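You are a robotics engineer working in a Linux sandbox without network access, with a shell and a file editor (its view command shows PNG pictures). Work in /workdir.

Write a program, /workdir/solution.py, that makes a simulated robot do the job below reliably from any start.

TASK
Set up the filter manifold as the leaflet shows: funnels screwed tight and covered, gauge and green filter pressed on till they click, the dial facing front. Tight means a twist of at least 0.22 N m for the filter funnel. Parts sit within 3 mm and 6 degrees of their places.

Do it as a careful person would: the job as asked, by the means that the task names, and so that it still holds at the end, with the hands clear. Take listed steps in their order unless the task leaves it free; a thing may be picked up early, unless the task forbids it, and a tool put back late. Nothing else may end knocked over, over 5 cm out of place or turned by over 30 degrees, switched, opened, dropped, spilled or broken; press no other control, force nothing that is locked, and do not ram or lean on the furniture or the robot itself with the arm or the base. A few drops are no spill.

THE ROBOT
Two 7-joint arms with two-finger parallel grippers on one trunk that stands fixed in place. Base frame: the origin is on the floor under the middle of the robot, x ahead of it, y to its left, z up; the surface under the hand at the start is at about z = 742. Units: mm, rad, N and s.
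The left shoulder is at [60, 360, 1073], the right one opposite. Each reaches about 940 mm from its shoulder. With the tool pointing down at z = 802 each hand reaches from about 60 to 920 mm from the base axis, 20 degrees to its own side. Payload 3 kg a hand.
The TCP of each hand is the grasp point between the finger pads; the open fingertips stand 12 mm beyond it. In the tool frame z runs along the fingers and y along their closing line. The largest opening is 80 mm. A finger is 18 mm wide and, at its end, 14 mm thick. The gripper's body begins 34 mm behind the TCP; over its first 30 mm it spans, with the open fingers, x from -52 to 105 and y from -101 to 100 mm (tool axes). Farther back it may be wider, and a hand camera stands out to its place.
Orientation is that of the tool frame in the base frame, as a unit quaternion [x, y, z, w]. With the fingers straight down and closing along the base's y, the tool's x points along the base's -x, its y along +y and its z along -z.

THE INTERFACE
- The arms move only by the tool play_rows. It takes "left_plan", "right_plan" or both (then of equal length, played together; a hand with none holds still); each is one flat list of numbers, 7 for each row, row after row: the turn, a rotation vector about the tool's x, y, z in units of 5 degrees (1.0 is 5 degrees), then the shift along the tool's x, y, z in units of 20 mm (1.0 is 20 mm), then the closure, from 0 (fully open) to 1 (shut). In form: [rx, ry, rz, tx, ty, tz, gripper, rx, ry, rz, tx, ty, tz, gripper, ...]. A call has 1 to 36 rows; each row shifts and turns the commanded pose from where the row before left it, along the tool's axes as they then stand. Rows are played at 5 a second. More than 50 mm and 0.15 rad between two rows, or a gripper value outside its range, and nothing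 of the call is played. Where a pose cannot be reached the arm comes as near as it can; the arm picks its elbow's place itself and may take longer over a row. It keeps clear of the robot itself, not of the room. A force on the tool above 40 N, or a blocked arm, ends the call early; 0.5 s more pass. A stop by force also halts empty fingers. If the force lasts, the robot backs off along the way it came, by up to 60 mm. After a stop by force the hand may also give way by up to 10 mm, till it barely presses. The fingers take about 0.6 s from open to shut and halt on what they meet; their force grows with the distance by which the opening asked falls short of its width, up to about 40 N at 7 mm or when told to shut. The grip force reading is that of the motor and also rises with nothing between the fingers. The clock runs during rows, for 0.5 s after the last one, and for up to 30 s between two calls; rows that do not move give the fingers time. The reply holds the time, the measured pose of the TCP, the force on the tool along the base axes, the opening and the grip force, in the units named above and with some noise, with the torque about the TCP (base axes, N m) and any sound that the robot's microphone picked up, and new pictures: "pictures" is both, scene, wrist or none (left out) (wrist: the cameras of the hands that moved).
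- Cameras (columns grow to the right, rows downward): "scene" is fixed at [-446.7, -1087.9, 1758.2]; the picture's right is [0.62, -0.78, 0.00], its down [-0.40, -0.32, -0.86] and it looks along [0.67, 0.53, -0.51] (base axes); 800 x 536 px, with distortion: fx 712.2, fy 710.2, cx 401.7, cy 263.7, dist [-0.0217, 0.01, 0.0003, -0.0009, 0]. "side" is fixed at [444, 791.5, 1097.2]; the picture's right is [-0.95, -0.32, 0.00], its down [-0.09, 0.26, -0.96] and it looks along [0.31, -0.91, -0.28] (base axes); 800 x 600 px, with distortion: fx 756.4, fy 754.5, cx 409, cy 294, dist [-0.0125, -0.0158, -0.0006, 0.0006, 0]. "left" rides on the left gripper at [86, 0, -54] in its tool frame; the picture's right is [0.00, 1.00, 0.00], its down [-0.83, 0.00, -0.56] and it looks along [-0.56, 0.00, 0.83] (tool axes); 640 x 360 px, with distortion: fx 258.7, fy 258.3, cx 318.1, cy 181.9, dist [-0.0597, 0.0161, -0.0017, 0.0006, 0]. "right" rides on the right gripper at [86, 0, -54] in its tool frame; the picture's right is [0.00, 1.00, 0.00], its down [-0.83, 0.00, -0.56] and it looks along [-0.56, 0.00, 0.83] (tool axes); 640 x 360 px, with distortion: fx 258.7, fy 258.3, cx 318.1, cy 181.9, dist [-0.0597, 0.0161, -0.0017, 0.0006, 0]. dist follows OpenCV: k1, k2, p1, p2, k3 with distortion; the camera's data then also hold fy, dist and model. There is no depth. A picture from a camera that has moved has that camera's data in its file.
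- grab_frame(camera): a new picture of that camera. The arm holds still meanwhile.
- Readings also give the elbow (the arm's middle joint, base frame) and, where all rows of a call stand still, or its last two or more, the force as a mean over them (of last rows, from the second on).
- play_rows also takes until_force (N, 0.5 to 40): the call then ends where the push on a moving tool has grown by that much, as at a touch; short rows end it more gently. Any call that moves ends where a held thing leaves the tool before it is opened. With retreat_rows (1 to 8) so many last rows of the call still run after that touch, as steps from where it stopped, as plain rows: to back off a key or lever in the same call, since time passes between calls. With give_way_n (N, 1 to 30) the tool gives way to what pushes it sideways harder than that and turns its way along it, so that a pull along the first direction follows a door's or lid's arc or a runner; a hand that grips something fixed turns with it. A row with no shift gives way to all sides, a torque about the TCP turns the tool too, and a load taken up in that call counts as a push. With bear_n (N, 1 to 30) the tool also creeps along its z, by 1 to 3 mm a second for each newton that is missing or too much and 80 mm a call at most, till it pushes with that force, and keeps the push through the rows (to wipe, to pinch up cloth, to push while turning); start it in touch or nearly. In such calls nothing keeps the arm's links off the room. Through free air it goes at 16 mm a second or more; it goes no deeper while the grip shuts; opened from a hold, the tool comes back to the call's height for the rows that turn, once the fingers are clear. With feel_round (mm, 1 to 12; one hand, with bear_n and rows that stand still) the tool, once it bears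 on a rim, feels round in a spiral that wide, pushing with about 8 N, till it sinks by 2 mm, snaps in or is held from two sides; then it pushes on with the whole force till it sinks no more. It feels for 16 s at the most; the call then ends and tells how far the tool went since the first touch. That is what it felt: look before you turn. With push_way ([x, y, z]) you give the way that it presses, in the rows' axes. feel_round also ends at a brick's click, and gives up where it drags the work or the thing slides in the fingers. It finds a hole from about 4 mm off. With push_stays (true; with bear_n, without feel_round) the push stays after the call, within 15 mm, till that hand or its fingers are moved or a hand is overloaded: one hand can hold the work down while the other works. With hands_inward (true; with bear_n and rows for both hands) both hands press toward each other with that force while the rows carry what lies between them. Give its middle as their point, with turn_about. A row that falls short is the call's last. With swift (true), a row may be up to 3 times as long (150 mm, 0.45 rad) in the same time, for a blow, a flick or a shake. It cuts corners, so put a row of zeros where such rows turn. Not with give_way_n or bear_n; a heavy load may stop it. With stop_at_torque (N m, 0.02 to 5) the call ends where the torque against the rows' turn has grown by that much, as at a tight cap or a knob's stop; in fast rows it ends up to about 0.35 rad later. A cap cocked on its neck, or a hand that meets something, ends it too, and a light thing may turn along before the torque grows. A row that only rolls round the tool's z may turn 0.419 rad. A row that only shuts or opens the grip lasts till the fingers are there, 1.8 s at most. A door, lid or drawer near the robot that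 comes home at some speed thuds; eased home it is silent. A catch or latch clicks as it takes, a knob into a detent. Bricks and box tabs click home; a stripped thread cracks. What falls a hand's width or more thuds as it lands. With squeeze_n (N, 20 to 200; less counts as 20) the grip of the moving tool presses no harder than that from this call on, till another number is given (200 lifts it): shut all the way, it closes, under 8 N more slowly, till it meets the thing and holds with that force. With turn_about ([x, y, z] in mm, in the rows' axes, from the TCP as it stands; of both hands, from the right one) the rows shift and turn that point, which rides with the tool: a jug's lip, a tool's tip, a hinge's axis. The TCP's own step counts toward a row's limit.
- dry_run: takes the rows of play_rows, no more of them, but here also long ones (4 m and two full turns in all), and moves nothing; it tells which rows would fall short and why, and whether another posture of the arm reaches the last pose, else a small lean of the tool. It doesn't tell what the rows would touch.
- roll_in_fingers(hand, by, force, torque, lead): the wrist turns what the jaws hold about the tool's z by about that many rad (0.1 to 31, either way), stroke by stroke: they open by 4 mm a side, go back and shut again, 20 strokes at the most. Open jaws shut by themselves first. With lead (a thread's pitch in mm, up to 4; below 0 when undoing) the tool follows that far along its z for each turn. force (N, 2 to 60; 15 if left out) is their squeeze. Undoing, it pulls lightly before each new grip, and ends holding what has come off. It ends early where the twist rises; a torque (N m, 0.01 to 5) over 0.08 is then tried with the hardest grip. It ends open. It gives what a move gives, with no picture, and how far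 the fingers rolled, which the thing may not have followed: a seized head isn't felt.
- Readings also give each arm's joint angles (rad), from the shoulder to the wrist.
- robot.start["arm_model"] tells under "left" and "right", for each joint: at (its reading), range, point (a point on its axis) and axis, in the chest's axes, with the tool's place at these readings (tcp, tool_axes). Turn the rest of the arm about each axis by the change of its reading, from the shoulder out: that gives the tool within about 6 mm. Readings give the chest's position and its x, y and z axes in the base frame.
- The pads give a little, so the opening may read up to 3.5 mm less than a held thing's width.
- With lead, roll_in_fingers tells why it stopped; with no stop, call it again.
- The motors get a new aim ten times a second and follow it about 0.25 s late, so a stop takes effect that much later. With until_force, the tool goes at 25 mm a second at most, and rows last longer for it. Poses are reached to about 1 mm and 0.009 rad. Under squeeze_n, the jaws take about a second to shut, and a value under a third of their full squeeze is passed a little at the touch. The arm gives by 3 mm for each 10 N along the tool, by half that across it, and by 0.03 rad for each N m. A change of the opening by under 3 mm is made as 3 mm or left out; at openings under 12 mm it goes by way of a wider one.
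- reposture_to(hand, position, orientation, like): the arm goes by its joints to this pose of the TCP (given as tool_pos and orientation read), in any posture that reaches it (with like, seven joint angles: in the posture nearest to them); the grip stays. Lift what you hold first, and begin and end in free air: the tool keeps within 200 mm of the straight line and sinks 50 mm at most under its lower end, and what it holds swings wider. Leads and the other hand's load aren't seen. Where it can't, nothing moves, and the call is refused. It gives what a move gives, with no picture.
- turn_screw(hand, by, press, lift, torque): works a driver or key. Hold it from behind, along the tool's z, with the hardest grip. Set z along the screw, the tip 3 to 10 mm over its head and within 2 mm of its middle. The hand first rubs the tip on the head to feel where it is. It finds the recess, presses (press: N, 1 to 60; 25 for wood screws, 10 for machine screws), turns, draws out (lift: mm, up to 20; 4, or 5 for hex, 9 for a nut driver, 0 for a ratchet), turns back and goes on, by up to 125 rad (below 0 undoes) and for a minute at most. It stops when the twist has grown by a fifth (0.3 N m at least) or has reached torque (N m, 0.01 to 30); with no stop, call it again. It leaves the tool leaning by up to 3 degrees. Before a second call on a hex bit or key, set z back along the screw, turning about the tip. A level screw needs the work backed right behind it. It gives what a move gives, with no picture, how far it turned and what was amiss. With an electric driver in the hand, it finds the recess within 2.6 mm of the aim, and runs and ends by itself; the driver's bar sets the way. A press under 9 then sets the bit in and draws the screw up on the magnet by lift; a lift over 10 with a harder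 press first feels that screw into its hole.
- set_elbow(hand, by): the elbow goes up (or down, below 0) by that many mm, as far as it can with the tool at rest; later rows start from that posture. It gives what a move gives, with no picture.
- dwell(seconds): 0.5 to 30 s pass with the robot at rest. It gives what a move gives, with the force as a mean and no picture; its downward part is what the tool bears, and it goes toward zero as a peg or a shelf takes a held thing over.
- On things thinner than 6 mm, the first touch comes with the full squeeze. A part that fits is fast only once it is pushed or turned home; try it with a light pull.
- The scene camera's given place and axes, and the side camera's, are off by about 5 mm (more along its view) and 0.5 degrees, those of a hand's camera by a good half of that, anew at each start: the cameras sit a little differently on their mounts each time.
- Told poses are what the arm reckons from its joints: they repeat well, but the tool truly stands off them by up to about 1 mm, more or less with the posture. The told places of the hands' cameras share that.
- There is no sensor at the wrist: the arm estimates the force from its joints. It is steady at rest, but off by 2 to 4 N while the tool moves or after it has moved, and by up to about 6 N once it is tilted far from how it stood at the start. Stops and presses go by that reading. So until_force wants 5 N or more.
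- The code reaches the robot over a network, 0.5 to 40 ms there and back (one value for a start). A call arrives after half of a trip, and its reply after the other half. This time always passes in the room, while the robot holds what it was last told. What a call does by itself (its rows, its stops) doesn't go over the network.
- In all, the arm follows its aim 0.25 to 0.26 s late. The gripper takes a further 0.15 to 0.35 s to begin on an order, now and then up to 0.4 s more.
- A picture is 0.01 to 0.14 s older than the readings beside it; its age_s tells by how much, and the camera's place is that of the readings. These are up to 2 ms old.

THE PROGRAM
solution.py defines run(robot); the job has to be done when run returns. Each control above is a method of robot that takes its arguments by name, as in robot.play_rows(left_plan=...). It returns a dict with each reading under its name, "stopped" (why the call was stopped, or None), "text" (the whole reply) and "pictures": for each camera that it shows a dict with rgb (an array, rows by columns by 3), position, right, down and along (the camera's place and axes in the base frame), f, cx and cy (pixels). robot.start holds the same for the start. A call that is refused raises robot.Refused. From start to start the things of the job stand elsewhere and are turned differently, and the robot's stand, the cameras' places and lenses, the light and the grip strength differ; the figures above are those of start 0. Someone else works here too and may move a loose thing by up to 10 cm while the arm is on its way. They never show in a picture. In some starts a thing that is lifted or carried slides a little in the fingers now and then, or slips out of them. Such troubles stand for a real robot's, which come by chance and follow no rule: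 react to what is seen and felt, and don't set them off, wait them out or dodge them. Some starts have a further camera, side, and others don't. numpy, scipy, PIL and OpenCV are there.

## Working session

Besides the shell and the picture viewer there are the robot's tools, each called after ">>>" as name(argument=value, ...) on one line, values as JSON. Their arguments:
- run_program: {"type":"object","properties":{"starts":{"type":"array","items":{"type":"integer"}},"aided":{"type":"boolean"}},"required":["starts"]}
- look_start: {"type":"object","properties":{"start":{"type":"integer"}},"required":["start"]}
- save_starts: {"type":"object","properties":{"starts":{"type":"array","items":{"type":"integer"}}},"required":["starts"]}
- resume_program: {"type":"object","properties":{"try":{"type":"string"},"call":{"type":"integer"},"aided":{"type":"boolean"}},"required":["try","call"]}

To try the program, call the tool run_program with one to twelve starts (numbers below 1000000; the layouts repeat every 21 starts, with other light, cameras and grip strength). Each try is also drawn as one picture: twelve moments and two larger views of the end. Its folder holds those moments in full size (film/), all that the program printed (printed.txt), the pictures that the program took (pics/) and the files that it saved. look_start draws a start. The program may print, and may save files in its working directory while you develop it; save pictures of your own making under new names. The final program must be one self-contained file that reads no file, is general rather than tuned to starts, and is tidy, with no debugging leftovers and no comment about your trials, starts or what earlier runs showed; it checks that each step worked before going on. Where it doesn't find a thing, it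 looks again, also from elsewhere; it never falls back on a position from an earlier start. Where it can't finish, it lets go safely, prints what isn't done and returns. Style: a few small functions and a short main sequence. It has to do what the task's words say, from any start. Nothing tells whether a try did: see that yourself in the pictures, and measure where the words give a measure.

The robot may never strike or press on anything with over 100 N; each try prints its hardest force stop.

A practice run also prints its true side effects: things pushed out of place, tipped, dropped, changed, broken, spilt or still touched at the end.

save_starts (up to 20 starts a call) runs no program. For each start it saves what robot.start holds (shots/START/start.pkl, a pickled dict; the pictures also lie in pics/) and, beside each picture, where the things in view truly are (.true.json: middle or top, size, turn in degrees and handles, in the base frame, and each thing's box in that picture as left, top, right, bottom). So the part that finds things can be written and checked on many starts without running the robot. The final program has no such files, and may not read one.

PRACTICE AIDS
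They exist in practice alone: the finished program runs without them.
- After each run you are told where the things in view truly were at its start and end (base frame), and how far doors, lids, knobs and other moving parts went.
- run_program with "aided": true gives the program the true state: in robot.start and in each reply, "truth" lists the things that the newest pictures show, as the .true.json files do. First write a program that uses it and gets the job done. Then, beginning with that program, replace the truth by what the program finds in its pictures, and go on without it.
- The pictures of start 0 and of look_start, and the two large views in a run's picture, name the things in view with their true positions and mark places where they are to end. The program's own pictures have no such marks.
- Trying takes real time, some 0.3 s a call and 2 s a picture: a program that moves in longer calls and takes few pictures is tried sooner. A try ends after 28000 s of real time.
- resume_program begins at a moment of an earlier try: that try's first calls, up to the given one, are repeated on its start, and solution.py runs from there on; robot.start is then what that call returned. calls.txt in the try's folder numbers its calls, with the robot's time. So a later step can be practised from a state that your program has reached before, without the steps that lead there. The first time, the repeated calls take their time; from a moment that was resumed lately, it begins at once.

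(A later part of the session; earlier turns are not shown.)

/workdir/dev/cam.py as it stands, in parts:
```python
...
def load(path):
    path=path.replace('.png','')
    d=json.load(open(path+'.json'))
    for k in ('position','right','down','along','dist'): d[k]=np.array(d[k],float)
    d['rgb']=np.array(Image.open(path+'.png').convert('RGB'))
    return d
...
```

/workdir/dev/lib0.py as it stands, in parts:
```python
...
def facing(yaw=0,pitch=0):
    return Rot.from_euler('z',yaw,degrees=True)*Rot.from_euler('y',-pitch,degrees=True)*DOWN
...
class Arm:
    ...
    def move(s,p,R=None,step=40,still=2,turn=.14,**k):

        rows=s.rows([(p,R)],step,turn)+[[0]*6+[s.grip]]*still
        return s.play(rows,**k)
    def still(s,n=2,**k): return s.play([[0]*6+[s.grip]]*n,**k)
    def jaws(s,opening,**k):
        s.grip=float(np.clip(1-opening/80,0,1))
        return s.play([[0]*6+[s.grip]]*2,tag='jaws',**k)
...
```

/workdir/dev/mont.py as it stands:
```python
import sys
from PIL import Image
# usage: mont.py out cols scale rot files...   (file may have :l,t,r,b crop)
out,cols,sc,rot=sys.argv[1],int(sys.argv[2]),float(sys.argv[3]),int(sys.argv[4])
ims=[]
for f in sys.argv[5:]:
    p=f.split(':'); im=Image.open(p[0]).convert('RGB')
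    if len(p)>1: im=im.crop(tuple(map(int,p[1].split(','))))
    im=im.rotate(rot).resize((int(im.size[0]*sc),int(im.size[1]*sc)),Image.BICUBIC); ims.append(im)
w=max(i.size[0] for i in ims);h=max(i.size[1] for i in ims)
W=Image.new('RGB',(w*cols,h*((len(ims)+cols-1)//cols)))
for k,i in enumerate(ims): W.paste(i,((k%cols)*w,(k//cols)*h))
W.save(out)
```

View /workdir/start0/pics/000_scene.png

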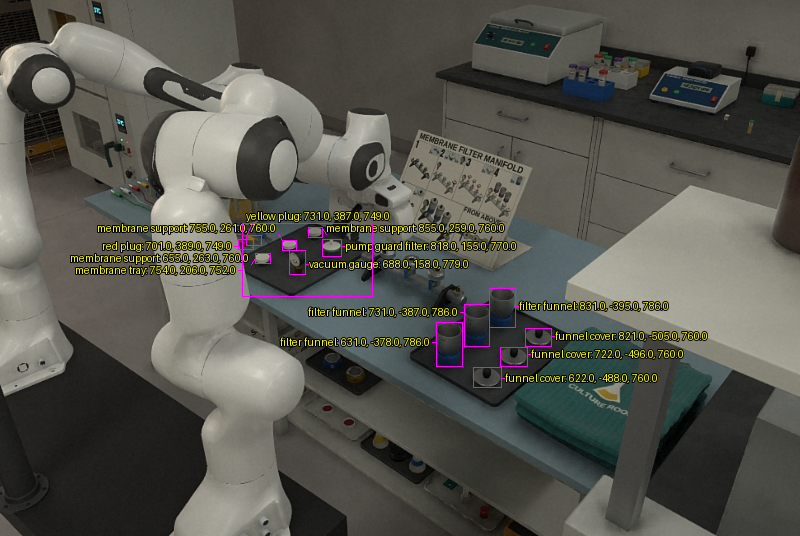

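```bash
cd /workdir && for i in 1 2 3 4 5 6 7; do echo "--- e$i"; cat dev/e$i.py; done; for r in runs/*; do echo $r $(ls $r/pics | wc -l); done
```

```text
--- e1
def run(robot):
    L,R=Arm(robot,'left'),Arm(robot,'right')
    print(robot.start.get('truth'))
    R.move([800,-170,1000],facing(0,25),pictures='wrist',still=2)
    print(R.last['text']); print(R.last.keys())
    R.move([880,-170,1000],facing(0,25),pictures='wrist',still=2)
    R.move([940,-170,1000],facing(0,25),pictures='wrist',still=2)
    R.move([940,-70,1000],facing(0,25),pictures='wrist',still=2)
    R.move([940,20,1000],facing(0,25),pictures='wrist',still=2)
    R.move([900,20,900],facing(0,25),pictures='wrist',still=2)
    R.move([900,-70,900],facing(0,25),pictures='wrist',still=2)
    R.move([900,-170,900],facing(0,25),pictures='wrist',still=2)
    R.move([824,-240,870],facing(0,0),pictures='wrist',still=2)
    R.move([824,-166,870],facing(0,0),pictures='wrist',still=2)
    R.move([824,-86,870],facing(0,0),pictures='wrist',still=2)
    print(R.last.get('truth'))
    R.move([740,-86,830],facing(0,35),pictures='wrist',still=2)
    R.move([760,-210,830],facing(0,35),pictures='wrist',still=2)
    R.move([600,-300,950],facing(0,0))
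    R.move([644,-352,880],facing(0,0),pictures='wrist',still=2)
    R.move([644,-462,870],facing(0,0),pictures='wrist',still=2)
    R.move([540,-410,870],facing(0,35))
    R.move([560,-410,820],facing(0,35),pictures='wrist',still=2)
    L.move([687,187,860],facing(0,0),pictures='wrist',still=2)
    L.move([817,187,860],facing(0,0),pictures='wrist',still=2)
    L.move([651,291,860],facing(0,0))
    L.move([651,291,820],facing(0,0),pictures='wrist',still=2)
    L.move([580,240,820],facing(0,35),pictures='wrist',still=2)
    L.move([600,240,800],facing(0,45),pictures='both',still=2)
--- e2
def run(robot):
    L,R=Arm(robot,'left'),Arm(robot,'right')
    T=740; M=np.array([824,-86,T]); u=np.array([-0.035,1,0])
    L.move([687,187,860],facing(0,20),pictures='wrist')
    L.still(); L.still(5)
    for i in range(4): L.move(L.cp+[0.3,0,0],tag='x+.3')
    for i in range(4): L.move(L.cp+[-0.3,0.3,0.3],tag='x-.3')
    L.move([687,187,789],step=15,pictures='wrist')
    L.jaws(0,pictures='wrist'); L.truth('gauge')
    L.move([687,187,880],step=20,pictures='wrist'); L.truth('gauge')
    P=M+152*u
    L.move(P+Z*140,facing(2,20),pictures='wrist'); L.truth('gauge','manif')
    L.move(P+Z*120,step=10,pictures='wrist'); L.truth('gauge','manif')
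    L.move(P+Z*95,step=2,until_force=6,pictures='wrist'); L.truth('gauge','manif')
    L.still(3)
    L.still(10,bear_n=28,feel_round=4,push_way=L.down(),pictures='wrist'); L.truth('gauge','manif')
    L.still(3)
    L.jaws(60,pictures='wrist'); L.truth('gauge','manif')
    L.move(L.cp+Z*60,pictures='wrist'); L.truth('gauge','manif')
    L.jaws(80)
    L.move([817,187,850],facing(0,15),pictures='wrist')
    L.move([817,187,768.5],step=15,pictures='wrist')
    L.jaws(0,pictures='wrist'); L.truth('guard')
    L.move([817,187,830],step=20,pictures='wrist'); L.truth('guard')
    L.move([640,-60,830],facing(0,15),pictures='wrist'); L.truth('guard')
    L.move([640,-60,772],step=20)
    L.move([640,-60,755],step=1,until_force=5,pictures='wrist'); L.truth('guard')
    L.still(3)
    L.jaws(80,pictures='wrist'); L.truth('guard')
    L.move([640,-60,900]); L.move([600,300,950])
    R.move([640,-60,850],facing(0,15),pictures='wrist')
    R.move([640,-60,764.5],step=15,pictures='wrist')
    R.jaws(0,pictures='wrist'); R.truth('guard')
    R.move([640,-60,860],step=20,pictures='wrist'); R.truth('guard')
    P=M-152*u
    R.move(P+Z*120-[100,0,0],facing(0,15))
    R.move(P+Z*120,facing(0,15),pictures='wrist'); R.truth('guard','manif')
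    R.move(P+Z*100,step=10,pictures='wrist'); R.truth('guard','manif')
    R.move(P+Z*75,step=1,until_force=6,pictures='wrist'); R.truth('guard','manif')
    R.still(3)
    R.move(R.cp-Z*25,step=1,until_force=28,pictures='wrist'); R.truth('guard','manif')
    R.still(3)
    R.move(R.cp+Z*4,step=1); R.move(R.cp+Z*4,step=1)
    R.jaws(60,pictures='wrist'); R.truth('guard','manif')
    R.move(R.cp+Z*80,pictures='both'); R.truth('guard','manif','gauge')
--- e3
def run(robot):
    L,R=Arm(robot,'left'),Arm(robot,'right'); N[0]=49
    T=740; M=np.array([823,-86,T]); u=np.array([-0.028,1,0])
    R.jaws(80); R.move([600,-300,950],facing(0,0))
    P=M+152*u
    L.move(P+Z*170,facing(2,20))
    L.move(P+Z*102,step=15)
    L.jaws(0,pictures='wrist'); L.truth('gauge','filter manif')
    L.move(L.cp-Z*20,step=1,until_force=30,pictures='wrist'); L.truth('gauge','filter manif')
    print(L.last.keys())
    L.jaws(60,pictures='wrist'); L.truth('gauge','filter manif')
    L.move(L.cp+Z*70); L.jaws(80)
    L.move([651,292,900],facing(0,15))
    L.move([651,292,766],step=15,pictures='wrist')
    L.jaws(0,pictures='wrist'); L.truth('support')
    L.move([651,292,790],step=4,pictures='wrist'); L.truth('support')
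    L.move([651,292,830])
    L.move([640,-60,830],pictures='wrist'); L.truth('support')
    L.move([640,-60,766],step=20)
    L.move([640,-60,755],step=1,until_force=5,pictures='wrist'); L.truth('support')
    L.jaws(80,pictures='wrist'); L.truth('support')
    L.move([640,-60,900]); L.move([600,300,950])
    R.move([640,-60,850],facing(0,22),pictures='wrist'); R.truth('support')
    R.move([640,-60,761],step=15,pictures='wrist')
    R.jaws(0,pictures='wrist'); R.truth('support')
    R.move([640,-60,880],step=20)
    P=M+80*u
    R.move(P+Z*125,facing(20,22),pictures='wrist'); R.truth('support')
    R.move(P+Z*113,pictures='wrist'); R.truth('support')
    R.move(P+Z*88,step=1.5,until_force=6,pictures='wrist'); R.truth('support','filter manif')
    R.jaws(50,pictures='wrist'); R.truth('support','filter manif')
    R.move(P+Z*150,pictures='wrist'); R.truth('support','filter manif'); R.jaws(80)
    R.move([644,-352,890],facing(0,30),pictures='wrist')
    R.move([644,-352,812],step=15,pictures='wrist')
    R.jaws(0,pictures='wrist'); R.truth('filter funnel')
    R.move([644,-352,940],step=20,pictures='wrist')
    R.move(P+Z*190,facing(40,30),pictures='wrist'); R.truth('filter funnel')
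    R.move(P+Z*172,pictures='wrist'); R.truth('filter funnel')
    R.move(P+Z*145,step=1.5,until_force=6,pictures='wrist'); R.truth('filter funnel','filter manif')
    for k in range(4):
        R.move(R.cp-Z*0.5,facing(-20,30),turn=.1,stop_at_torque=.4,pictures='wrist'); R.truth('filter funnel','filter manif')
        R.jaws(68,pictures='wrist'); R.truth('filter funnel','filter manif')
        R.move(R.cp,facing(40,30))
        R.jaws(0)
    robot.grab_frame(camera='side')
--- e4
def run(robot):
    L,R=Arm(robot,'left'),Arm(robot,'right'); N[0]=102
    R.move(R.cp,facing(55,30),turn=.1)
    for k in range(8):
        R.move(R.cp-Z*0.5,facing(-25,30),turn=.06,stop_at_torque=.35,pictures='wrist'); R.truth('filter funnel','filter manif')
        st=R.last['stopped']
        if st: print(st); R.still(3)
        R.jaws(68,pictures='wrist'); R.truth('filter funnel')
        R.move(R.cp,facing(55,30))
        R.jaws(0)
        if st: break
    for k in range(20):
        R.move(R.cp,facing(55-3*(k+1),30),turn=.03,pictures='wrist'); R.truth('filter funnel','filter manif')
--- e5
def run(robot):
    L,R=Arm(robot,'left'),Arm(robot,'right'); N[0]=151
    for j in range(2):
        R.jaws(68); R.move(R.cp,facing(55,30)); R.jaws(0)
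        R.move(R.cp-Z*.7,facing(-25,30),turn=.1,pictures='wrist'); R.truth('filter funnel')
    R.log=lambda tag='':None
    tight=0
    for j in range(4):
        R.jaws(68); R.move(R.cp-Z*.5,facing(55,30)); R.jaws(0); N[0]+=3
        for k in range(16):
            R.move(R.cp,facing(55-5*(k+1),30),turn=.05,pictures='wrist' if tight or k%4==3 else 'none'); N[0]+=1
            l=R.last
            tz=l['right_wrist_torque'][2]
            if tz>0.1 or tight: tight+=1
            print(N[0],55-5*(k+1),'T',l['right_wrist_torque'],'F',l['right_ft_force'],round((R.rot*R.cr.inv()).as_rotvec(degrees=True)[2],1),[(t['centre'],t['yaw']) for t in l.get('truth',[]) if (t['name']=='filter funnel' and t['centre'][2]>830) or t['name']=='filter manifold'],[x for x in l['text'].split('\n') if 'heard' in x])
            if tight>22: return
--- e6
def run(robot):
    L,R=Arm(robot,'left'),Arm(robot,'right'); N[0]=18
    p=L.cp.copy()
    for k in range(10):
        L.move(L.cp-Z*2,step=1,still=3)
        if L.last['stopped']: break
    print({k:v for k,v in L.last.items() if 'hear' in k})
    L.move(p); L.move(p)
    L.still(20,bear_n=30,push_way=L.down())
    L.still(3)
    L.move(L.cp+Z*1)
    L.move(L.cp-Z*30,step=1,until_force=33,still=3)
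    L.still(3)
    L.move(L.cp-Z*30,step=3,until_force=33,still=3)
    L.jaws(56,pictures='wrist'); L.truth('gauge')
    L.move(L.cp+Z*40,pictures='wrist'); L.truth('gauge')
--- e7
def run(robot):
    L,R=Arm(robot,'left'),Arm(robot,'right'); N[0]=181
    R.move(R.cp-Z*9,step=1,still=3)
    for k in range(16):
        R.move(R.cp,facing(55-2.5*(k+1),30),turn=.02,pictures='wrist')
        print('      ',[(t['centre'],t['yaw']) for t in R.last.get('truth',[]) if (t['name']=='filter funnel' and t['centre'][2]>830) or t['name']=='filter manifold'])
runs/003_start8 52
runs/004_start8 64
runs/005_start8 70
runs/006_start8 48
runs/007_start8 44
runs/008_start8 58
runs/009_start8 4
runs/010_start8 32
```

```bash
cd /workdir && ls shots/0 shots/0/pics && cat shots/8/pics/000_left.true.json | head -c 3000; python3 -c "
import pickle
d=pickle.load(open('shots/8/start.pkl','rb'))
print(d.keys()); print(d['arm_model']); print(d['text'])"
```

```text
shots/0:
pics
start.pkl

shots/0/pics:
000_left.json
000_left.png
000_left.true.json
000_right.json
000_right.png
000_right.true.json
000_scene.json
000_scene.png
000_scene.true.json
000_side.json
000_side.png
000_side.true.json
{"time_s": 0.0, "things": [{"name": "membrane support", "centre": [651.0, 291.0, 758.0], "size": [40.0, 40.0, 26.0], "yaw": -90.0, "tilt": 0, "foot_top_z": [745.0, 771.0], "box": [314, 99, 340, 127]}, {"name": "funnel cover", "centre": [645.0, -462.0, 758.0], "size": [60.0, 60.0, 29.0], "yaw": -89.0, "tilt": 0, "foot_top_z": [744.0, 773.0]}, {"name": "membrane support", "centre": [751.0, 292.0, 758.0], "size": [40.0, 40.0, 26.0], "yaw": -90.0, "tilt": 0, "foot_top_z": [745.0, 771.0], "box": [315, 159, 338, 181]}, {"name": "funnel cover", "centre": [745.0, -461.0, 758.0], "size": [60.0, 60.0, 29.0], "yaw": -89.0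, "tilt": 0, "foot_top_z": [744.0, 773.0]}, {"name": "membrane support", "centre": [851.0, 292.0, 758.0], "size": [40.0, 40.0, 26.0], "yaw": -90.0, "tilt": 0, "foot_top_z": [745.0, 771.0], "box": [316, 204, 336, 223]}, {"name": "funnel cover", "centre": [845.0, -460.0, 758.0], "size": [60.0, 60.0, 29.0], "yaw": -89.0, "tilt": 0, "foot_top_z": [744.0, 773.0]}, {"name": "filter funnel", "centre": [644.0, -352.0, 784.0], "size": [58.0, 58.0, 80.0], "yaw": -89.0, "tilt": 0, "foot_top_z": [744.0, 824.0]}, {"name": "filter funnel", "centre": [744.0, -351.0, 784.0], "size": [58.0, 58.0, 80.0], "yaw": -89.0, "tilt": 0, "foot_top_z": [744.0, 824.0], "box": [-6, 160, 0, 174]}, {"name": "filter funnel", "centre": [844.0, -350.0, 784.0], "size": [58.0, 58.0, 80.0], "yaw": -89.0, "tilt": 0, "foot_top_z": [744.0, 824.0], "box": [-6, 193, 34, 240]}, {"name": "vacuum gauge", "centre": [687.0, 187.0, 777.0], "size": [44.0, 20.0, 67.0], "yaw": -90.0, "tilt": 0, "foot_top_z": [744.0, 811.0], "box": [242, 125, 273, 155]}, {"name": "pump guard filter", "centre": [817.0, 187.0, 768.0], "size": [50.0, 50.0, 48.0], "yaw": -90.0, "tilt": 0, "foot_top_z": [744.0, 792.0], "box": [256, 189, 283, 212]}, {"name": "filter manifold", "centre": [824.0, -86.0, 785.0], "size": [344.0, 124.0, 90.0], "yaw": -88.0, "tilt": 0, "foot_top_z": [740.0, 830.0], "box": [36, 167, 218, 237]}, {"name": "funnel tray", "centre": [745.0, -406.0, 747.0], "size": [250.0, 320.0, 14.0], "yaw": -89.0, "tilt": 0, "foot_top_z": [740.0, 754.0], "box": [-6, 127, 59, 227]}, {"name": "green plug", "centre": [592.0, 417.0, 747.0], "size": [15.0, 15.0, 70.0], "yaw": 2.0, "tilt": 90, "foot_top_z": [738.0, 756.0], "box": [389, 64, 439, 77]}, {"name": "white plug", "centre": [628.0, 418.0, 747.0], "size": [15.0, 15.0, 70.0], "yaw": 2.0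, "tilt": 90, "foot_top_z": [738.0, 756.0], "box": [387, 88, 433, 100]}, {"name": "red plug", "centre": [661.0, 419.0, 747.0], "size": [15.0, 15.0, 70.0], "yaw": 2.0, "tilt": 90, "foot_top_z": [738.0, 756.0], "box": [385, 110, 429, 121]}]}dict_keys(['stopped', 'text', 'clock', 'left_tool_pos', 'left_orientation', 'left_ft_force', 'left_wrist_torque', 'left_opening', 'left_grip_force', 'left_joint angles', 'left_elbow', 'right_tool_pos', 'right_orientation', 'right_ft_force', 'right_wrist_torque', 'right_opening', 'right_grip_force', 'right_joint angles', 'right_elbow', 'chest position', 'chest axes', 'pictures', 'arm_model'])
{'left': {'at': [0.11292, -0.02094, 0.04346, 2.03732, 0.0007, 1.12539, 0.15499], 'range': [[-2.86234, 2.86234], [-1.72788, 1.72788], [-2.86234, 2.86234], [0.10472, 3.03687], [-2.86234, 2.86234], [-0.57596, 3.12414], [-3.64774, 2.07694]], 'point': [[60.0, 360.0, 0.0], [60.0, 360.0, 0.0], [53.4, 360.7, 315.9], [134.9, 347.9, 317.7], [512.3, 288.5, 226.6], [512.3, 288.5, 226.6], [599.2, 274.9, 119.6]], 'axis': [[0.0, 0.0, -1.0], [0.1126, 0.9936, 0.0], [0.0209, -0.0024, -0.9998], [0.1556, 0.9878, 0.0009], [-0.8915, 0.14, 0.4309], [0.1553, 0.9879, 0.0002], [0.0001, -0.0002, 1.0]], 'slides': [False, False, False, False, False, False, False], 'tcp': [599.2, 274.9, 19.6], 'tool_axes': [[-1.0, 0.0009, 0.0001], [0.0009, 1.0, 0.0002], [-0.0001, 0.0002, -1.0]]}, 'right': {'at': [0.13142, 0.07121, 0.0939, 2.05687, -0.0082, 1.01281, 0.22916], 'range': [[-2.86234, 2.86234], [-1.72788, 1.72788], [-2.86234, 2.86234], [0.10472, 3.03687], [-2.86234, 2.86234], [-0.57596, 3.12414], [-3.64774, 2.07694]], 'point': [[60.0, -360.0, 0.0], [60.0, -360.0, 0.0], [82.3, -357.1, 315.2], [162.5, -338.6, 309.4], [522.5, -255.3, 176.4], [522.5, -255.3, 176.4], [608.4, -235.3, 69.5]],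 'axis': [[0.0, 0.0, 1.0], [-0.131, 0.9914, 0.0], [0.0705, 0.0093, 0.9975], [-0.2232, 0.9747, 0.0067], [0.8266, 0.1929, -0.5286], [-0.2274, 0.9738, -0.0002], [0.0011, 0.0, -1.0]], 'slides': [False, False, False, False, False, False, False], 'tcp': [608.5, -235.3, -30.5], 'tool_axes': [[-1.0, -0.0002, -0.0011], [-0.0002, 1.0, 0.0], [0.0011, 0.0, -1.0]]}}
clock: 0.0
left_tool_pos: [599.2, 274.6, 1092.6]
left_orientation: [0.001, 1.0, 0.0, 0.0]
left_ft_force: [0.0, 0.0, 0.0]
left_wrist_torque: [0.0, 0.0, 0.0]
left_opening: 80.0
left_grip_force: 0.0
left_joint angles: [0.113, -0.021, 0.044, 2.037, 0.0, 1.126, 0.155]
left_elbow: [134.9, 347.8, 1391.0]
right_tool_pos: [608.3, -235.7, 1042.5]
right_orientation: [0.0, 1.0, 0.0, 0.001]
right_ft_force: [0.0, 0.0, 0.0]
right_wrist_torque: [0.0, 0.0, 0.0]
right_opening: 80.0
right_grip_force: 0.1
right_joint angles: [0.131, 0.072, 0.094, 2.058, -0.009, 1.012, 0.229]
right_elbow: [161.9, -338.9, 1381.9]
chest position: [-0.1, 0.0, 1073.0]
chest axes: [[1.0, -0.0005, 0.0], [0.0005, 1.0, 0.0], [0.0, 0.0, 1.0]]
```

```bash
cd /workdir && ls runs/003_start8/pics/*.png | head -30; python3 dev/mont.py /tmp/m.png 3 1 180 $(ls runs/003_start8/pics/*right.png | head -12)
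```

```text
runs/003_start8/pics/000_left.png
runs/003_start8/pics/000_right.png
runs/003_start8/pics/000_scene.png
runs/003_start8/pics/000_side.png
runs/003_start8/pics/001_right.png
runs/003_start8/pics/002_right.png
runs/003_start8/pics/003_right.png
runs/003_start8/pics/004_right.png
runs/003_start8/pics/006_right.png
runs/003_start8/pics/007_right.png
runs/003_start8/pics/008_right.png
runs/003_start8/pics/009_right.png
runs/003_start8/pics/010_right.png
runs/003_start8/pics/012_right.png
runs/003_start8/pics/013_right.png
runs/003_start8/pics/014_right.png
runs/003_start8/pics/015_right.png
runs/003_start8/pics/018_right.png
runs/003_start8/pics/019_right.png
runs/003_start8/pics/022_right.png
runs/003_start8/pics/023_left.png
runs/003_start8/pics/024_left.png
runs/003_start8/pics/027_left.png
runs/003_start8/pics/028_left.png
runs/003_start8/pics/030_left.png
runs/003_start8/pics/030_scene.png
```

View /tmp/m.png

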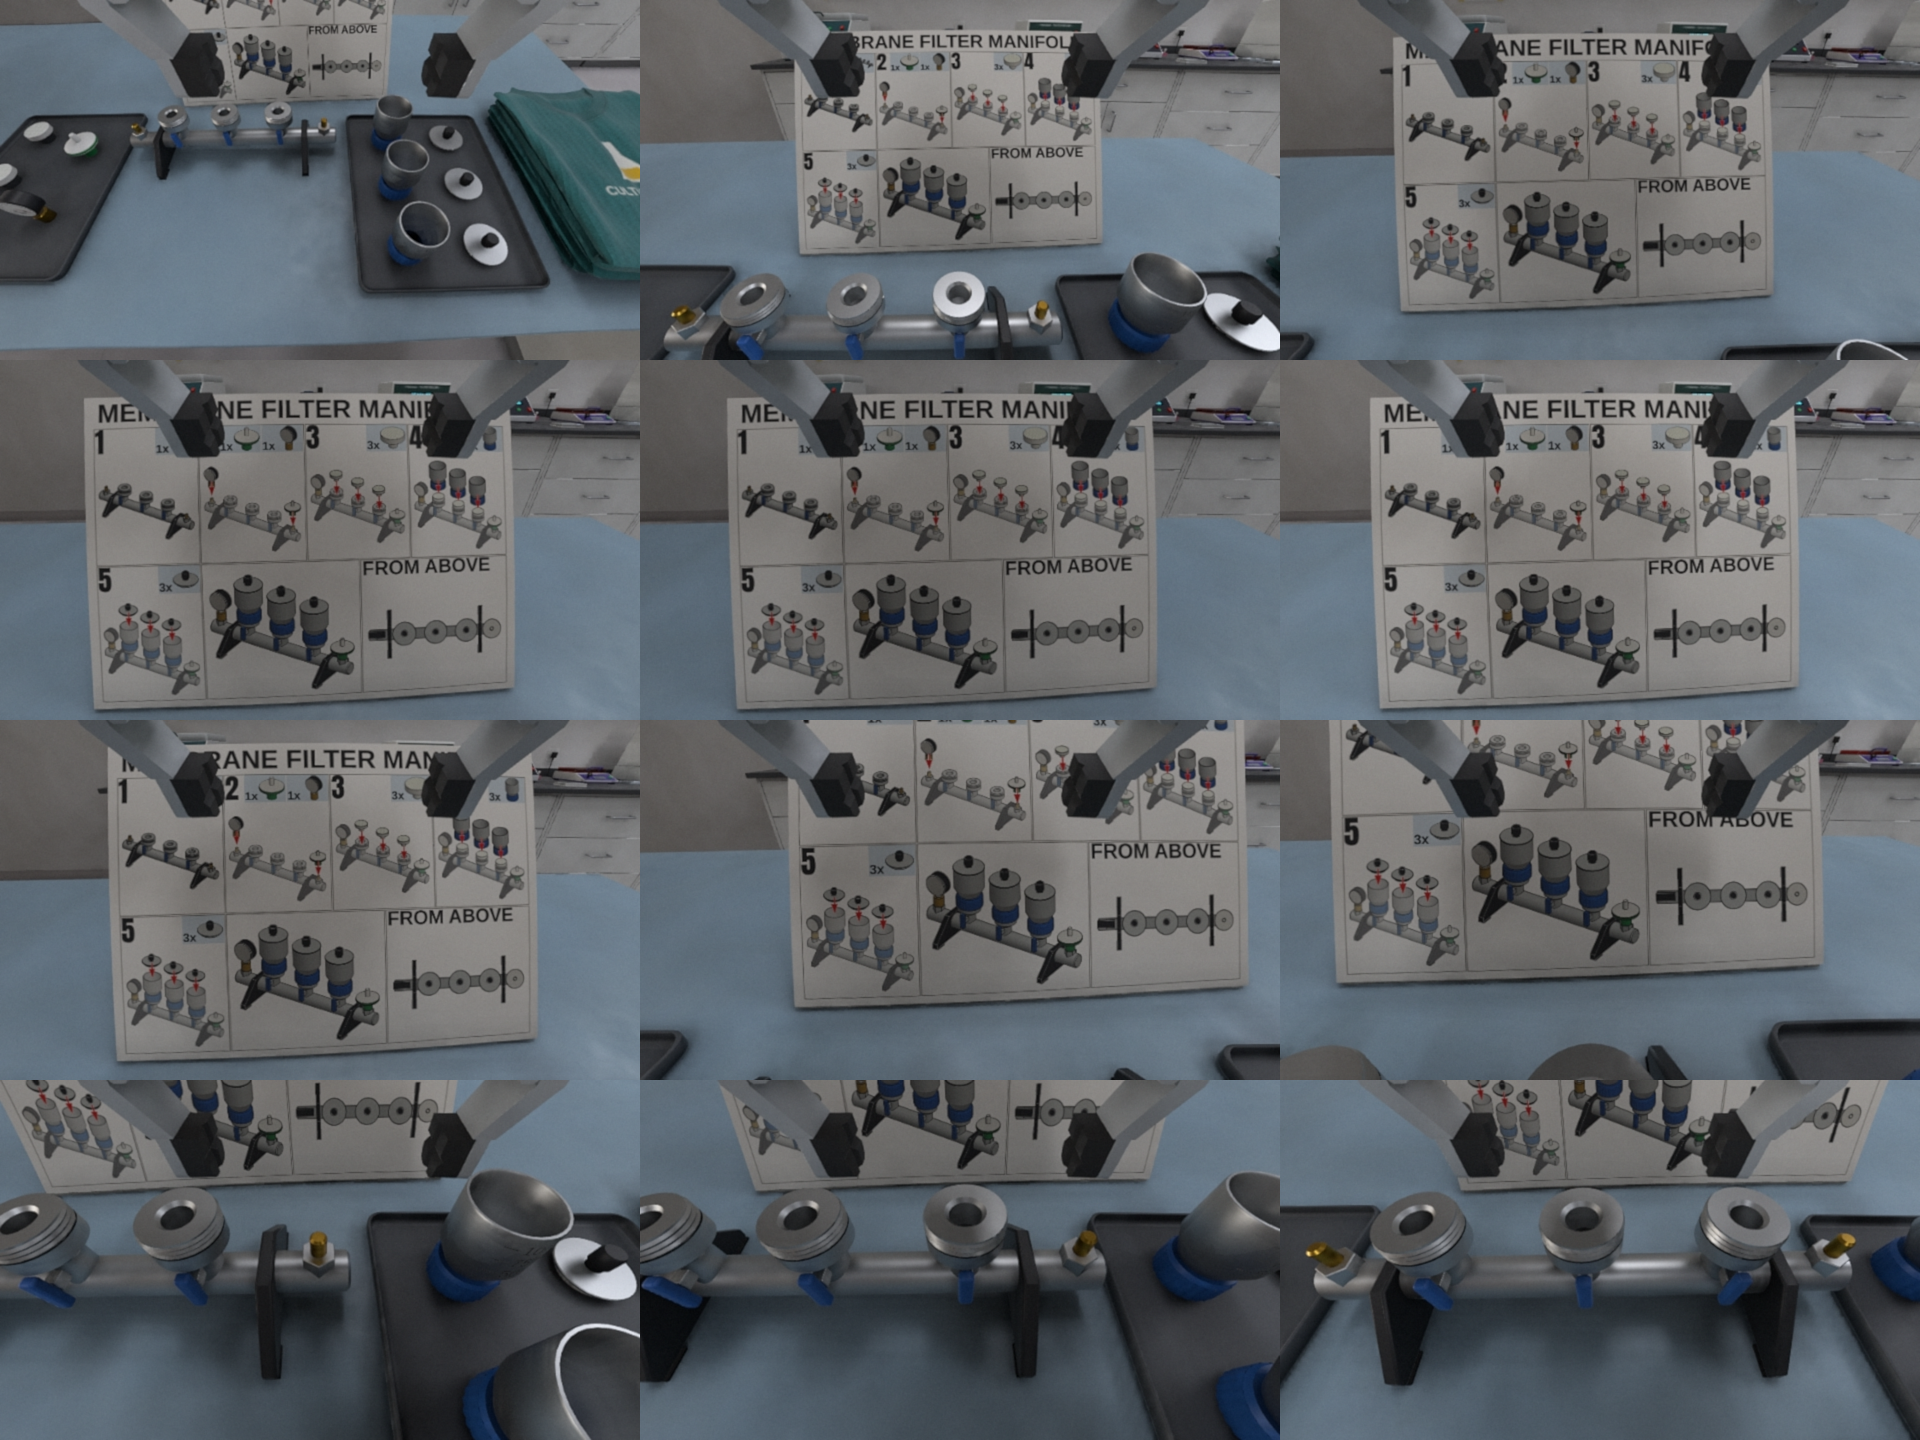

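```bash
cd /workdir && cat > dev/reach.py <<'E'
import json,glob,numpy as np,sys
sys.path.insert(0,'dev')
from lib0 import *
def truth(n):
    T={}
    for f in glob.glob(f'shots/{n}/pics/*.true.json'):
        for t in json.load(open(f))['things']: T[(t['name'],tuple(t['centre']))]=t
    return list(T.values())
def stretch(side,p,R):
    S=np.array([60,360*side,1073.]); z=R.apply(Z); v=p-207*z-S; e=v-z*(v@z); return np.linalg.norm(v-88*e/np.linalg.norm(e))
if __name__=='__main__':
  for n in range(21):
    T=truth(n); m=[t for t in T if t['name']=='filter manifold']
    if not m: print(n,'none'); continue
    m=m[0]; M=np.array([*m['centre'][:2],m['foot_top_z'][0]]); a=m['yaw']+90; u=np.array([-np.sin(np.radians(a)),np.cos(np.radians(a)),0])
    g=[int(stretch(s,M+152*u+101*Z,facing(a,l))) for s in (1,-1) for l in (15,25,35)]
    def best(s,p,l): return int(min(stretch(s,p,facing(h,l)) for h in range(-60,61,5)))
    su=[best(s,M+k*81.5*u+95*Z,20) for s in (1,-1) for k in (1,0,-1)]
    def rng(p,l): 
        h=[h for h in range(-90,121,5) if stretch(-1,p,facing(h,l))<700]; return (h[0],h[-1]) if h else None
    print(n,M,a,'gauge',g,'sup',su,'screw',[rng(M+k*81.5*u+150*Z,30) for k in (1,0,-1)], 'far',[max(best(s,np.array(t['centre']),15) for t in T if t['name']==nm) for s,nm in ((1,'membrane support'),(-1,'funnel cover')) if any(t['name']==nm for t in T)])
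E
python3 dev/reach.py
cat > dev/e8.py <<'E'
def run(robot):
    L,R=Arm(robot,'left'),Arm(robot,'right')
    R.move([640,-60,930],facing(90,0))
    L.move([640,130,1010],facing(-90,0)); 
    L.move([640,90,980],facing(-90,35),pictures='wrist')
    L.move([640,70,960],facing(-90,50),pictures='wrist')
    R.jaws(0); L.still(pictures='wrist'); R.jaws(80)
    L.move([640,130,960],facing(-90,50))
    R.move([640,-60,930],facing(0,0)); L.still(pictures='wrist')
    R.move([640,-60,930],facing(-45,0)); L.still(pictures='wrist')
    R.move([640,-60,930],facing(-90,0)); L.still(pictures='wrist')
    R.move([640,-60,1000],facing(-90,0)); L.still(pictures='wrist')
    R.move([640,-60,930],facing(0,0));R.move([640,-60,930],facing(90,0))
    R.move([640,-60,930],facing(90,70)); L.still(pictures='both')
    print(robot.dry_run(right_plan=[0,0,0,0,0,30,0]))
E
cat dev/lib0.py dev/e8.py > solution.py
```

```text
0 none
1 [ 796. -155.  731.] -4.0 gauge [698, 674, 656, 698, 675, 658] sup [710, 749, 793, 646, 616, 593] screw [(-60, 100), (-80, 110), (-90, 120)] far [678, 646]
2 none
3 none
4 [819. -72. 732.] 1.0 gauge [674, 650, 632, 745, 722, 704] sup [686, 724, 768, 694, 663, 639] screw [(-25, 75), (-50, 90), (-70, 100)] far [629, 652]
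5 none
6 none
7 [ 825. -135.  735.] -3.0 gauge [712, 688, 670, 729, 706, 689] sup [724, 761, 804, 679, 648, 625] screw [(-40, 80), (-60, 95), (-80, 100)] far [675, 678]
8 [824. -86. 740.] 2.0 gauge [681, 657, 639, 738, 715, 697] sup [694, 734, 780, 690, 662, 641] screw [(-25, 75), (-50, 90), (-70, 95)] far [669, 667]
9 [ 813. -114.  740.] -1.0 gauge [688, 664, 646, 723, 700, 682] sup [700, 739, 784, 673, 642, 620] screw [(-40, 85), (-65, 100), (-80, 105)] far [683, 670]
10 none
11 none
12 [809. -61. 743.] 2.0 gauge [657, 633, 615, 739, 715, 698] sup [670, 709, 754, 687, 656, 633] screw [(-25, 80), (-50, 95), (-70, 105)] far [650, 676]
13 none
14 [ 811. -140.  732.] -3.0 gauge [702, 678, 660, 715, 692, 675] sup [714, 753, 797, 664, 634, 611] screw [(-50, 90), (-70, 105), (-90, 110)] far [685, 625]
15 [833. -72. 744.] 3.0 gauge [681, 657, 639, 750, 727, 708] sup [694, 735, 781, 702, 675, 654] screw [(-15, 70), (-40, 85), (-60, 90)] far [663, 688]
16 [815. -85. 733.] 1.0 gauge [675, 651, 633, 734, 712, 694] sup [687, 727, 772, 684, 655, 632] screw [(-30, 80), (-55, 95), (-75, 100)] far [632, 685]
17 [807. -82. 747.] 0.0 gauge [667, 643, 624, 731, 708, 690] sup [679, 717, 761, 678, 646, 622] screw [(-35, 85), (-60, 100), (-75, 105)] far [649, 667]
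18 none
19 none
20 none
```

>>> run_program(starts=[8], aided=true)

```text
start 8: the program ran to its end; ended at 38 s after 21 calls; force stops 0; side effects: none; picture: runs/011_start8/film.png
truly, at the start (base frame, mm): membrane support middle [651.0, 291.0, 758.0], turned -90.0 degrees; funnel cover middle [645.0, -462.0, 758.0], turned -89.0 degrees; membrane support middle [751.0, 292.0, 758.0], turned -90.0 degrees; funnel cover middle [745.0, -461.0, 758.0], turned -89.0 degrees; membrane support middle [851.0, 292.0, 758.0], turned -90.0 degrees; funnel cover middle [845.0, -460.0, 758.0], turned -89.0 degrees; filter funnel middle [644.0, -352.0, 784.0], turned -89.0 degrees; filter funnel middle [744.0, -351.0, 784.0], turned -89.0 degrees; filter funnel middle [844.0, -350.0, 784.0], turned -89.0 degrees; vacuum gauge middle [687.0, 187.0, 777.0], turned -90.0 degrees; pump guard filter middle [817.0, 187.0, 768.0], turned -90.0 degrees; filter manifold middle [824.0, -86.0, 785.0], turned -88.0 degrees; funnel tray middle [745.0, -406.0, 747.0], turned -89.0 degrees; green plug middle [592.0, 417.0, 747.0], turned 2.0 degrees; white plug middle [628.0, 418.0, 747.0], turned 2.0 degrees; red plug middle [661.0, 419.0, 747.0], turned 2.0 degrees
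truly, at the end (base frame, mm): membrane support middle [651.0, 291.0, 758.0], turned -90.0 degrees; funnel cover middle [645.0, -462.0, 758.0], turned -89.0 degrees; membrane support middle [751.0, 292.0, 758.0], turned -90.0 degrees; funnel cover middle [745.0, -461.0, 758.0], turned -89.0 degrees; membrane support middle [851.0, 292.0, 758.0], turned -90.0 degrees; funnel cover middle [845.0, -460.0, 758.0], turned -89.0 degrees; filter funnel middle [644.0, -352.0, 784.0], turned -89.0 degrees; filter funnel middle [744.0, -351.0, 784.0], turned -89.0 degrees; filter funnel middle [844.0, -350.0, 784.0], turned -89.0 degrees; vacuum gauge middle [687.0, 187.0, 777.0], turned -90.0 degrees; pump guard filter middle [817.0, 187.0, 768.0], turned -90.0 degrees; filter manifold middle [824.0, -86.0, 785.0], turned -88.0 degrees; membrane tray middle [752.0, 237.0, 750.0], turned -90.0 degrees; white plug middle [628.0, 418.0, 747.0], turned 2.0 degrees; red plug middle [661.0, 419.0, 747.0], turned 2.0 degrees; green plug middle [592.0, 417.0, 747.0], turned 2.0 degrees
e from here)', 'right hand would fall short': 'row 1 (row 1: the arm would meet the other arm; short by 280.0 mm and 0.0 rad; no clear posture reaches the last pose from here)', 'truth': [{'name': 'membrane support', 'centre': [651.0, 291.0, 758.0], 'size': [40.0, 40.0, 26.0], 'yaw': -90.0, 'tilt': 0, 'foot_top_z': [745.0, 771.0]}, {'name': 'funnel cover', 'centre': [645.0, -462.0, 758.0], 'size': [60.0, 60.0, 29.0], 'yaw': -89.0, 'tilt': 0, 'foot_top_z': [744.0, 773.0]}, {'name': 'membrane support', 'centre': [751.0, 292.0, 758.0], 'size': [40.0, 40.0, 26.0], 'yaw': -90.0, 'tilt': 0, 'foot_top_z': [745.0, 771.0]}, {'name': 'funnel cover', 'centre': [745.0, -461.0, 758.0], 'size': [60.0, 60.0, 29.0],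 'yaw': -89.0, 'tilt': 0, 'foot_top_z': [744.0, 773.0]}, {'name': 'membrane support', 'centre': [851.0, 292.0, 758.0], 'size': [40.0, 40.0, 26.0], 'yaw': -90.0, 'tilt': 0, 'foot_top_z': [745.0, 771.0]}, {'name': 'funnel cover', 'centre': [845.0, -460.0, 758.0], 'size': [60.0, 60.0, 29.0], 'yaw': -89.0, 'tilt': 0, 'foot_top_z': [744.0, 773.0]}, {'name': 'filter funnel', 'centre': [644.0, -352.0, 784.0], 'size': [58.0, 58.0, 80.0], 'yaw': -89.0, 'tilt': 0, 'foot_top_z': [744.0, 824.0]}, {'name': 'filter funnel', 'centre': [744.0, -351.0, 784.0], 'size': [58.0, 58.0, 80.0], 'yaw': -89.0, 'tilt': 0, 'foot_top_z': [744.0, 824.0]}, {'name': 'filter funnel', 'centre': [844.0, -350.0, 784.0], 'size': [58.0, 58.0, 80.0], 'yaw': -89.0, 'tilt': 0, 'foot_top_z': [744.0, 824.0]}, {'name': 'vacuum gauge', 'centre': [687.0, 187.0, 777.0], 'size': [44.0, 20.0, 67.0], 'yaw': -90.0, 'tilt': 0, 'foot_top_z': [744.0, 811.0]}, {'name': 'pump guard filter', 'centre': [817.0, 187.0, 768.0], 'size': [50.0, 50.0, 48.0], 'yaw': -90.0, 'tilt': 0, 'foot_top_z': [744.0, 792.0]}, {'name': 'filter manifold', 'centre': [824.0, -86.0, 785.0], 'size': [344.0, 124.0, 90.0], 'yaw': -88.0, 'tilt': 0, 'foot_top_z': [740.0, 830.0]}, {'name': 'membrane tray', 'centre': [752.0, 237.0, 750.0], 'size': [250.0, 320.0, 21.0], 'yaw': -90.0, 'tilt': 0, 'foot_top_z': [740.0, 761.0]}, {'name': 'white plug', 'centre': [628.0, 418.0, 747.0], 'size': [15.0, 15.0, 70.0], 'yaw': 2.0, 'tilt': 90, 'foot_top_z': [738.0, 756.0]}, {'name': 'red plug', 'centre': [661.0, 419.0, 747.0], 'size': [15.0, 15.0, 70.0], 'yaw': 2.0, 'tilt': 90, 'foot_top_z': [738.0, 756.0]}, {'name': 'green plug', 'centre': [592.0, 417.0, 747.0], 'size': [15.0, 15.0, 70.0], 'yaw': 2.0, 'tilt': 90, 'foot_top_z': [738.0, 756.0]}], 'pictures': {}}
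```

```bash
cd /workdir && cut -c1-250 runs/011_start8/printed.txt; ls runs/011_start8/pics/*.png; python3 dev/mont.py /tmp/m.png 3 1 180 $(ls runs/011_start8/pics/*left.png | tail -n +2)
```

```text
1  r t 3.4 [639.9, -59.3, 929.6] d [-0.1  0.7 -0.4] [ 0.   0.2 -0.2] F [-0.69, -0.6, -0.16] T [0.06, -0.11, -0.06] o 80.0 0.0 q4 1.785 
2  l t 6.7 [640.0, 130.5, 1009.3] d [ 0.   0.5 -0.7] [-0.1 -0.2  0.2] F [0.04, 1.52, 2.07] T [-0.27, 0.23, 0.04] o 80.0 0.0 q4 1.859 
3  l t 8.6 [640.6, 91.2, 979.7] d [ 0.6  1.2 -0.3] [-0.2 -0.1  0.2] F [-0.83, 0.77, 2.68] T [0.14, 0.0, -0.08] o 80.0 0.1 q4 1.979 
4  l t 9.9 [640.3, 70.8, 959.9] d [ 0.3  0.8 -0.1] [-0.  -0.  -0.1] F [-0.89, 0.95, 2.49] T [0.06, 0.01, -0.02] o 80.0 0.0 q4 1.974 
5 jaws r t 11.5 [639.9, -59.5, 929.7] d [-0.1  0.5 -0.3] [ 0.   0.2 -0.2] F [-1.54, -0.63, 0.5] T [0.03, -0.14, -0.02] o 0.0 27.0 q4 1.785 
6  l t 12.4 [640.3, 70.8, 960.0] d [0.3 0.8 0. ] [-0.  -0.  -0.1] F [-1.31, 0.99, 2.41] T [0.08, 0.01, -0.02] o 80.0 0.0 q4 1.974 
7 jaws r t 14.1 [639.9, -59.5, 929.7] d [-0.1  0.5 -0.3] [ 0.   0.2 -0.2] F [-1.54, -0.67, 0.51] T [0.04, -0.14, -0.01] o 80.0 0.1 q4 1.785 
8  l t 15.4 [639.8, 130.7, 960.0] d [-0.2  0.7  0. ] [ 0.1 -0.1  0. ] F [-0.52, 0.0, 2.3] T [0.17, 0.06, -0.05] o 80.0 0.1 q4 2.021 
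9  r t 18.7 [640.0, -59.6, 929.5] d [ 0.   0.4 -0.5] [-0.   0.  -0.1] F [-0.57, -0.34, 0.37] T [0.03, -0.14, -0.08] o 80.0 0.0 q4 1.791 
10  l t 19.7 [639.9, 130.9, 959.9] d [-0.1  0.9 -0.1] [-0.  -0.  -0.1] F [-0.07, -0.65, 2.28] T [0.3, 0.14, -0.08] o 80.0 0.0 q4 2.021 
11  r t 21.8 [639.7, -59.5, 929.5] d [-0.3  0.5 -0.5] [ 0.1  0.1 -0. ] F [0.08, -1.06, 1.02] T [0.11, 0.03, -0.12] o 80.0 0.1 q4 1.794 
12  l t 22.7 [639.9, 131.0, 959.9] d [-0.1  1.  -0.1] [-0.  -0.  -0.1] F [-0.07, -0.64, 2.27] T [0.3, 0.14, -0.07] o 80.0 0.1 q4 2.021 
13  r t 24.8 [639.9, -59.7, 929.6] d [-0.1  0.3 -0.4] [0.2 0.1 0.2] F [-0.85, -0.3, 0.4] T [-0.02, -0.18, -0.09] o 80.0 0.1 q4 1.791 
14  l t 25.7 [639.9, 131.1, 959.9] d [-0.1  1.1 -0.1] [-0.  -0.  -0.1] F [-0.05, -0.65, 2.28] T [0.31, 0.14, -0.07] o 80.0 0.1 q4 2.021 
15  r t 27.1 [639.6, -59.7, 999.8] d [-0.4  0.3 -0.2] [0.2 0.1 0.2] F [-0.58, -0.18, 1.23] T [-0.03, -0.01, -0.06] o 80.0 0.1 q4 1.737 
16  l t 28.0 [639.9, 130.9, 959.9] d [-0.1  0.9 -0.1] [-0.  -0.  -0.1] F [-0.81, -0.15, 1.86] T [0.21, 0.01, -0.01] o 80.0 0.0 q4 2.021 
17  r t 31.3 [640.0, -59.2, 930.0] d [0.  0.8 0. ] [-0.   0.1  0.1] F [-1.23, -0.53, 1.79] T [0.08, -0.12, -0.05] o 80.0 0.0 q4 1.789 
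18  r t 34.6 [639.8, -59.3, 930.3] d [-0.2  0.7  0.3] [-0.1  0.1 -0.2] F [0.58, 0.91, 0.94] T [-0.16, 0.06, -0.12] o 80.0 0.1 q4 1.787 
19  r t 37.4 [640.4, -59.4, 930.4] d [0.4 0.6 0.4] [-0.1 -0.1 -0.2] F [-1.49, -3.24, -0.99] T [0.51, -0.07, -0.33] o 80.0 0.0 q4 1.977 
20  l t 38.3 [640.0, 130.9, 959.9] d [ 0.   0.9 -0.1] [-0.  -0.  -0.1] F [-1.14, -0.45, 1.2] T [0.0, 0.07, -0.08] o 80.0 0.0 q4 2.021 
{'stopped': None, 'text': 'right hand would fall short: row 1 (row 1: the arm would meet the other arm; short by 280.0 mm and 0.0 rad; no clear posture reaches the last pose from here)', 'right hand would fall short': 'row 1 (row 1: the arm would mee
runs/011_start8/pics/000_left.png
runs/011_start8/pics/000_right.png
runs/011_start8/pics/000_scene.png
runs/011_start8/pics/000_side.png
runs/011_start8/pics/004_left.png
runs/011_start8/pics/005_left.png
runs/011_start8/pics/007_left.png
runs/011_start8/pics/013_left.png
runs/011_start8/pics/015_left.png
runs/011_start8/pics/018_left.png
runs/011_start8/pics/020_left.png
runs/011_start8/pics/026_left.png
runs/011_start8/pics/026_scene.png
```

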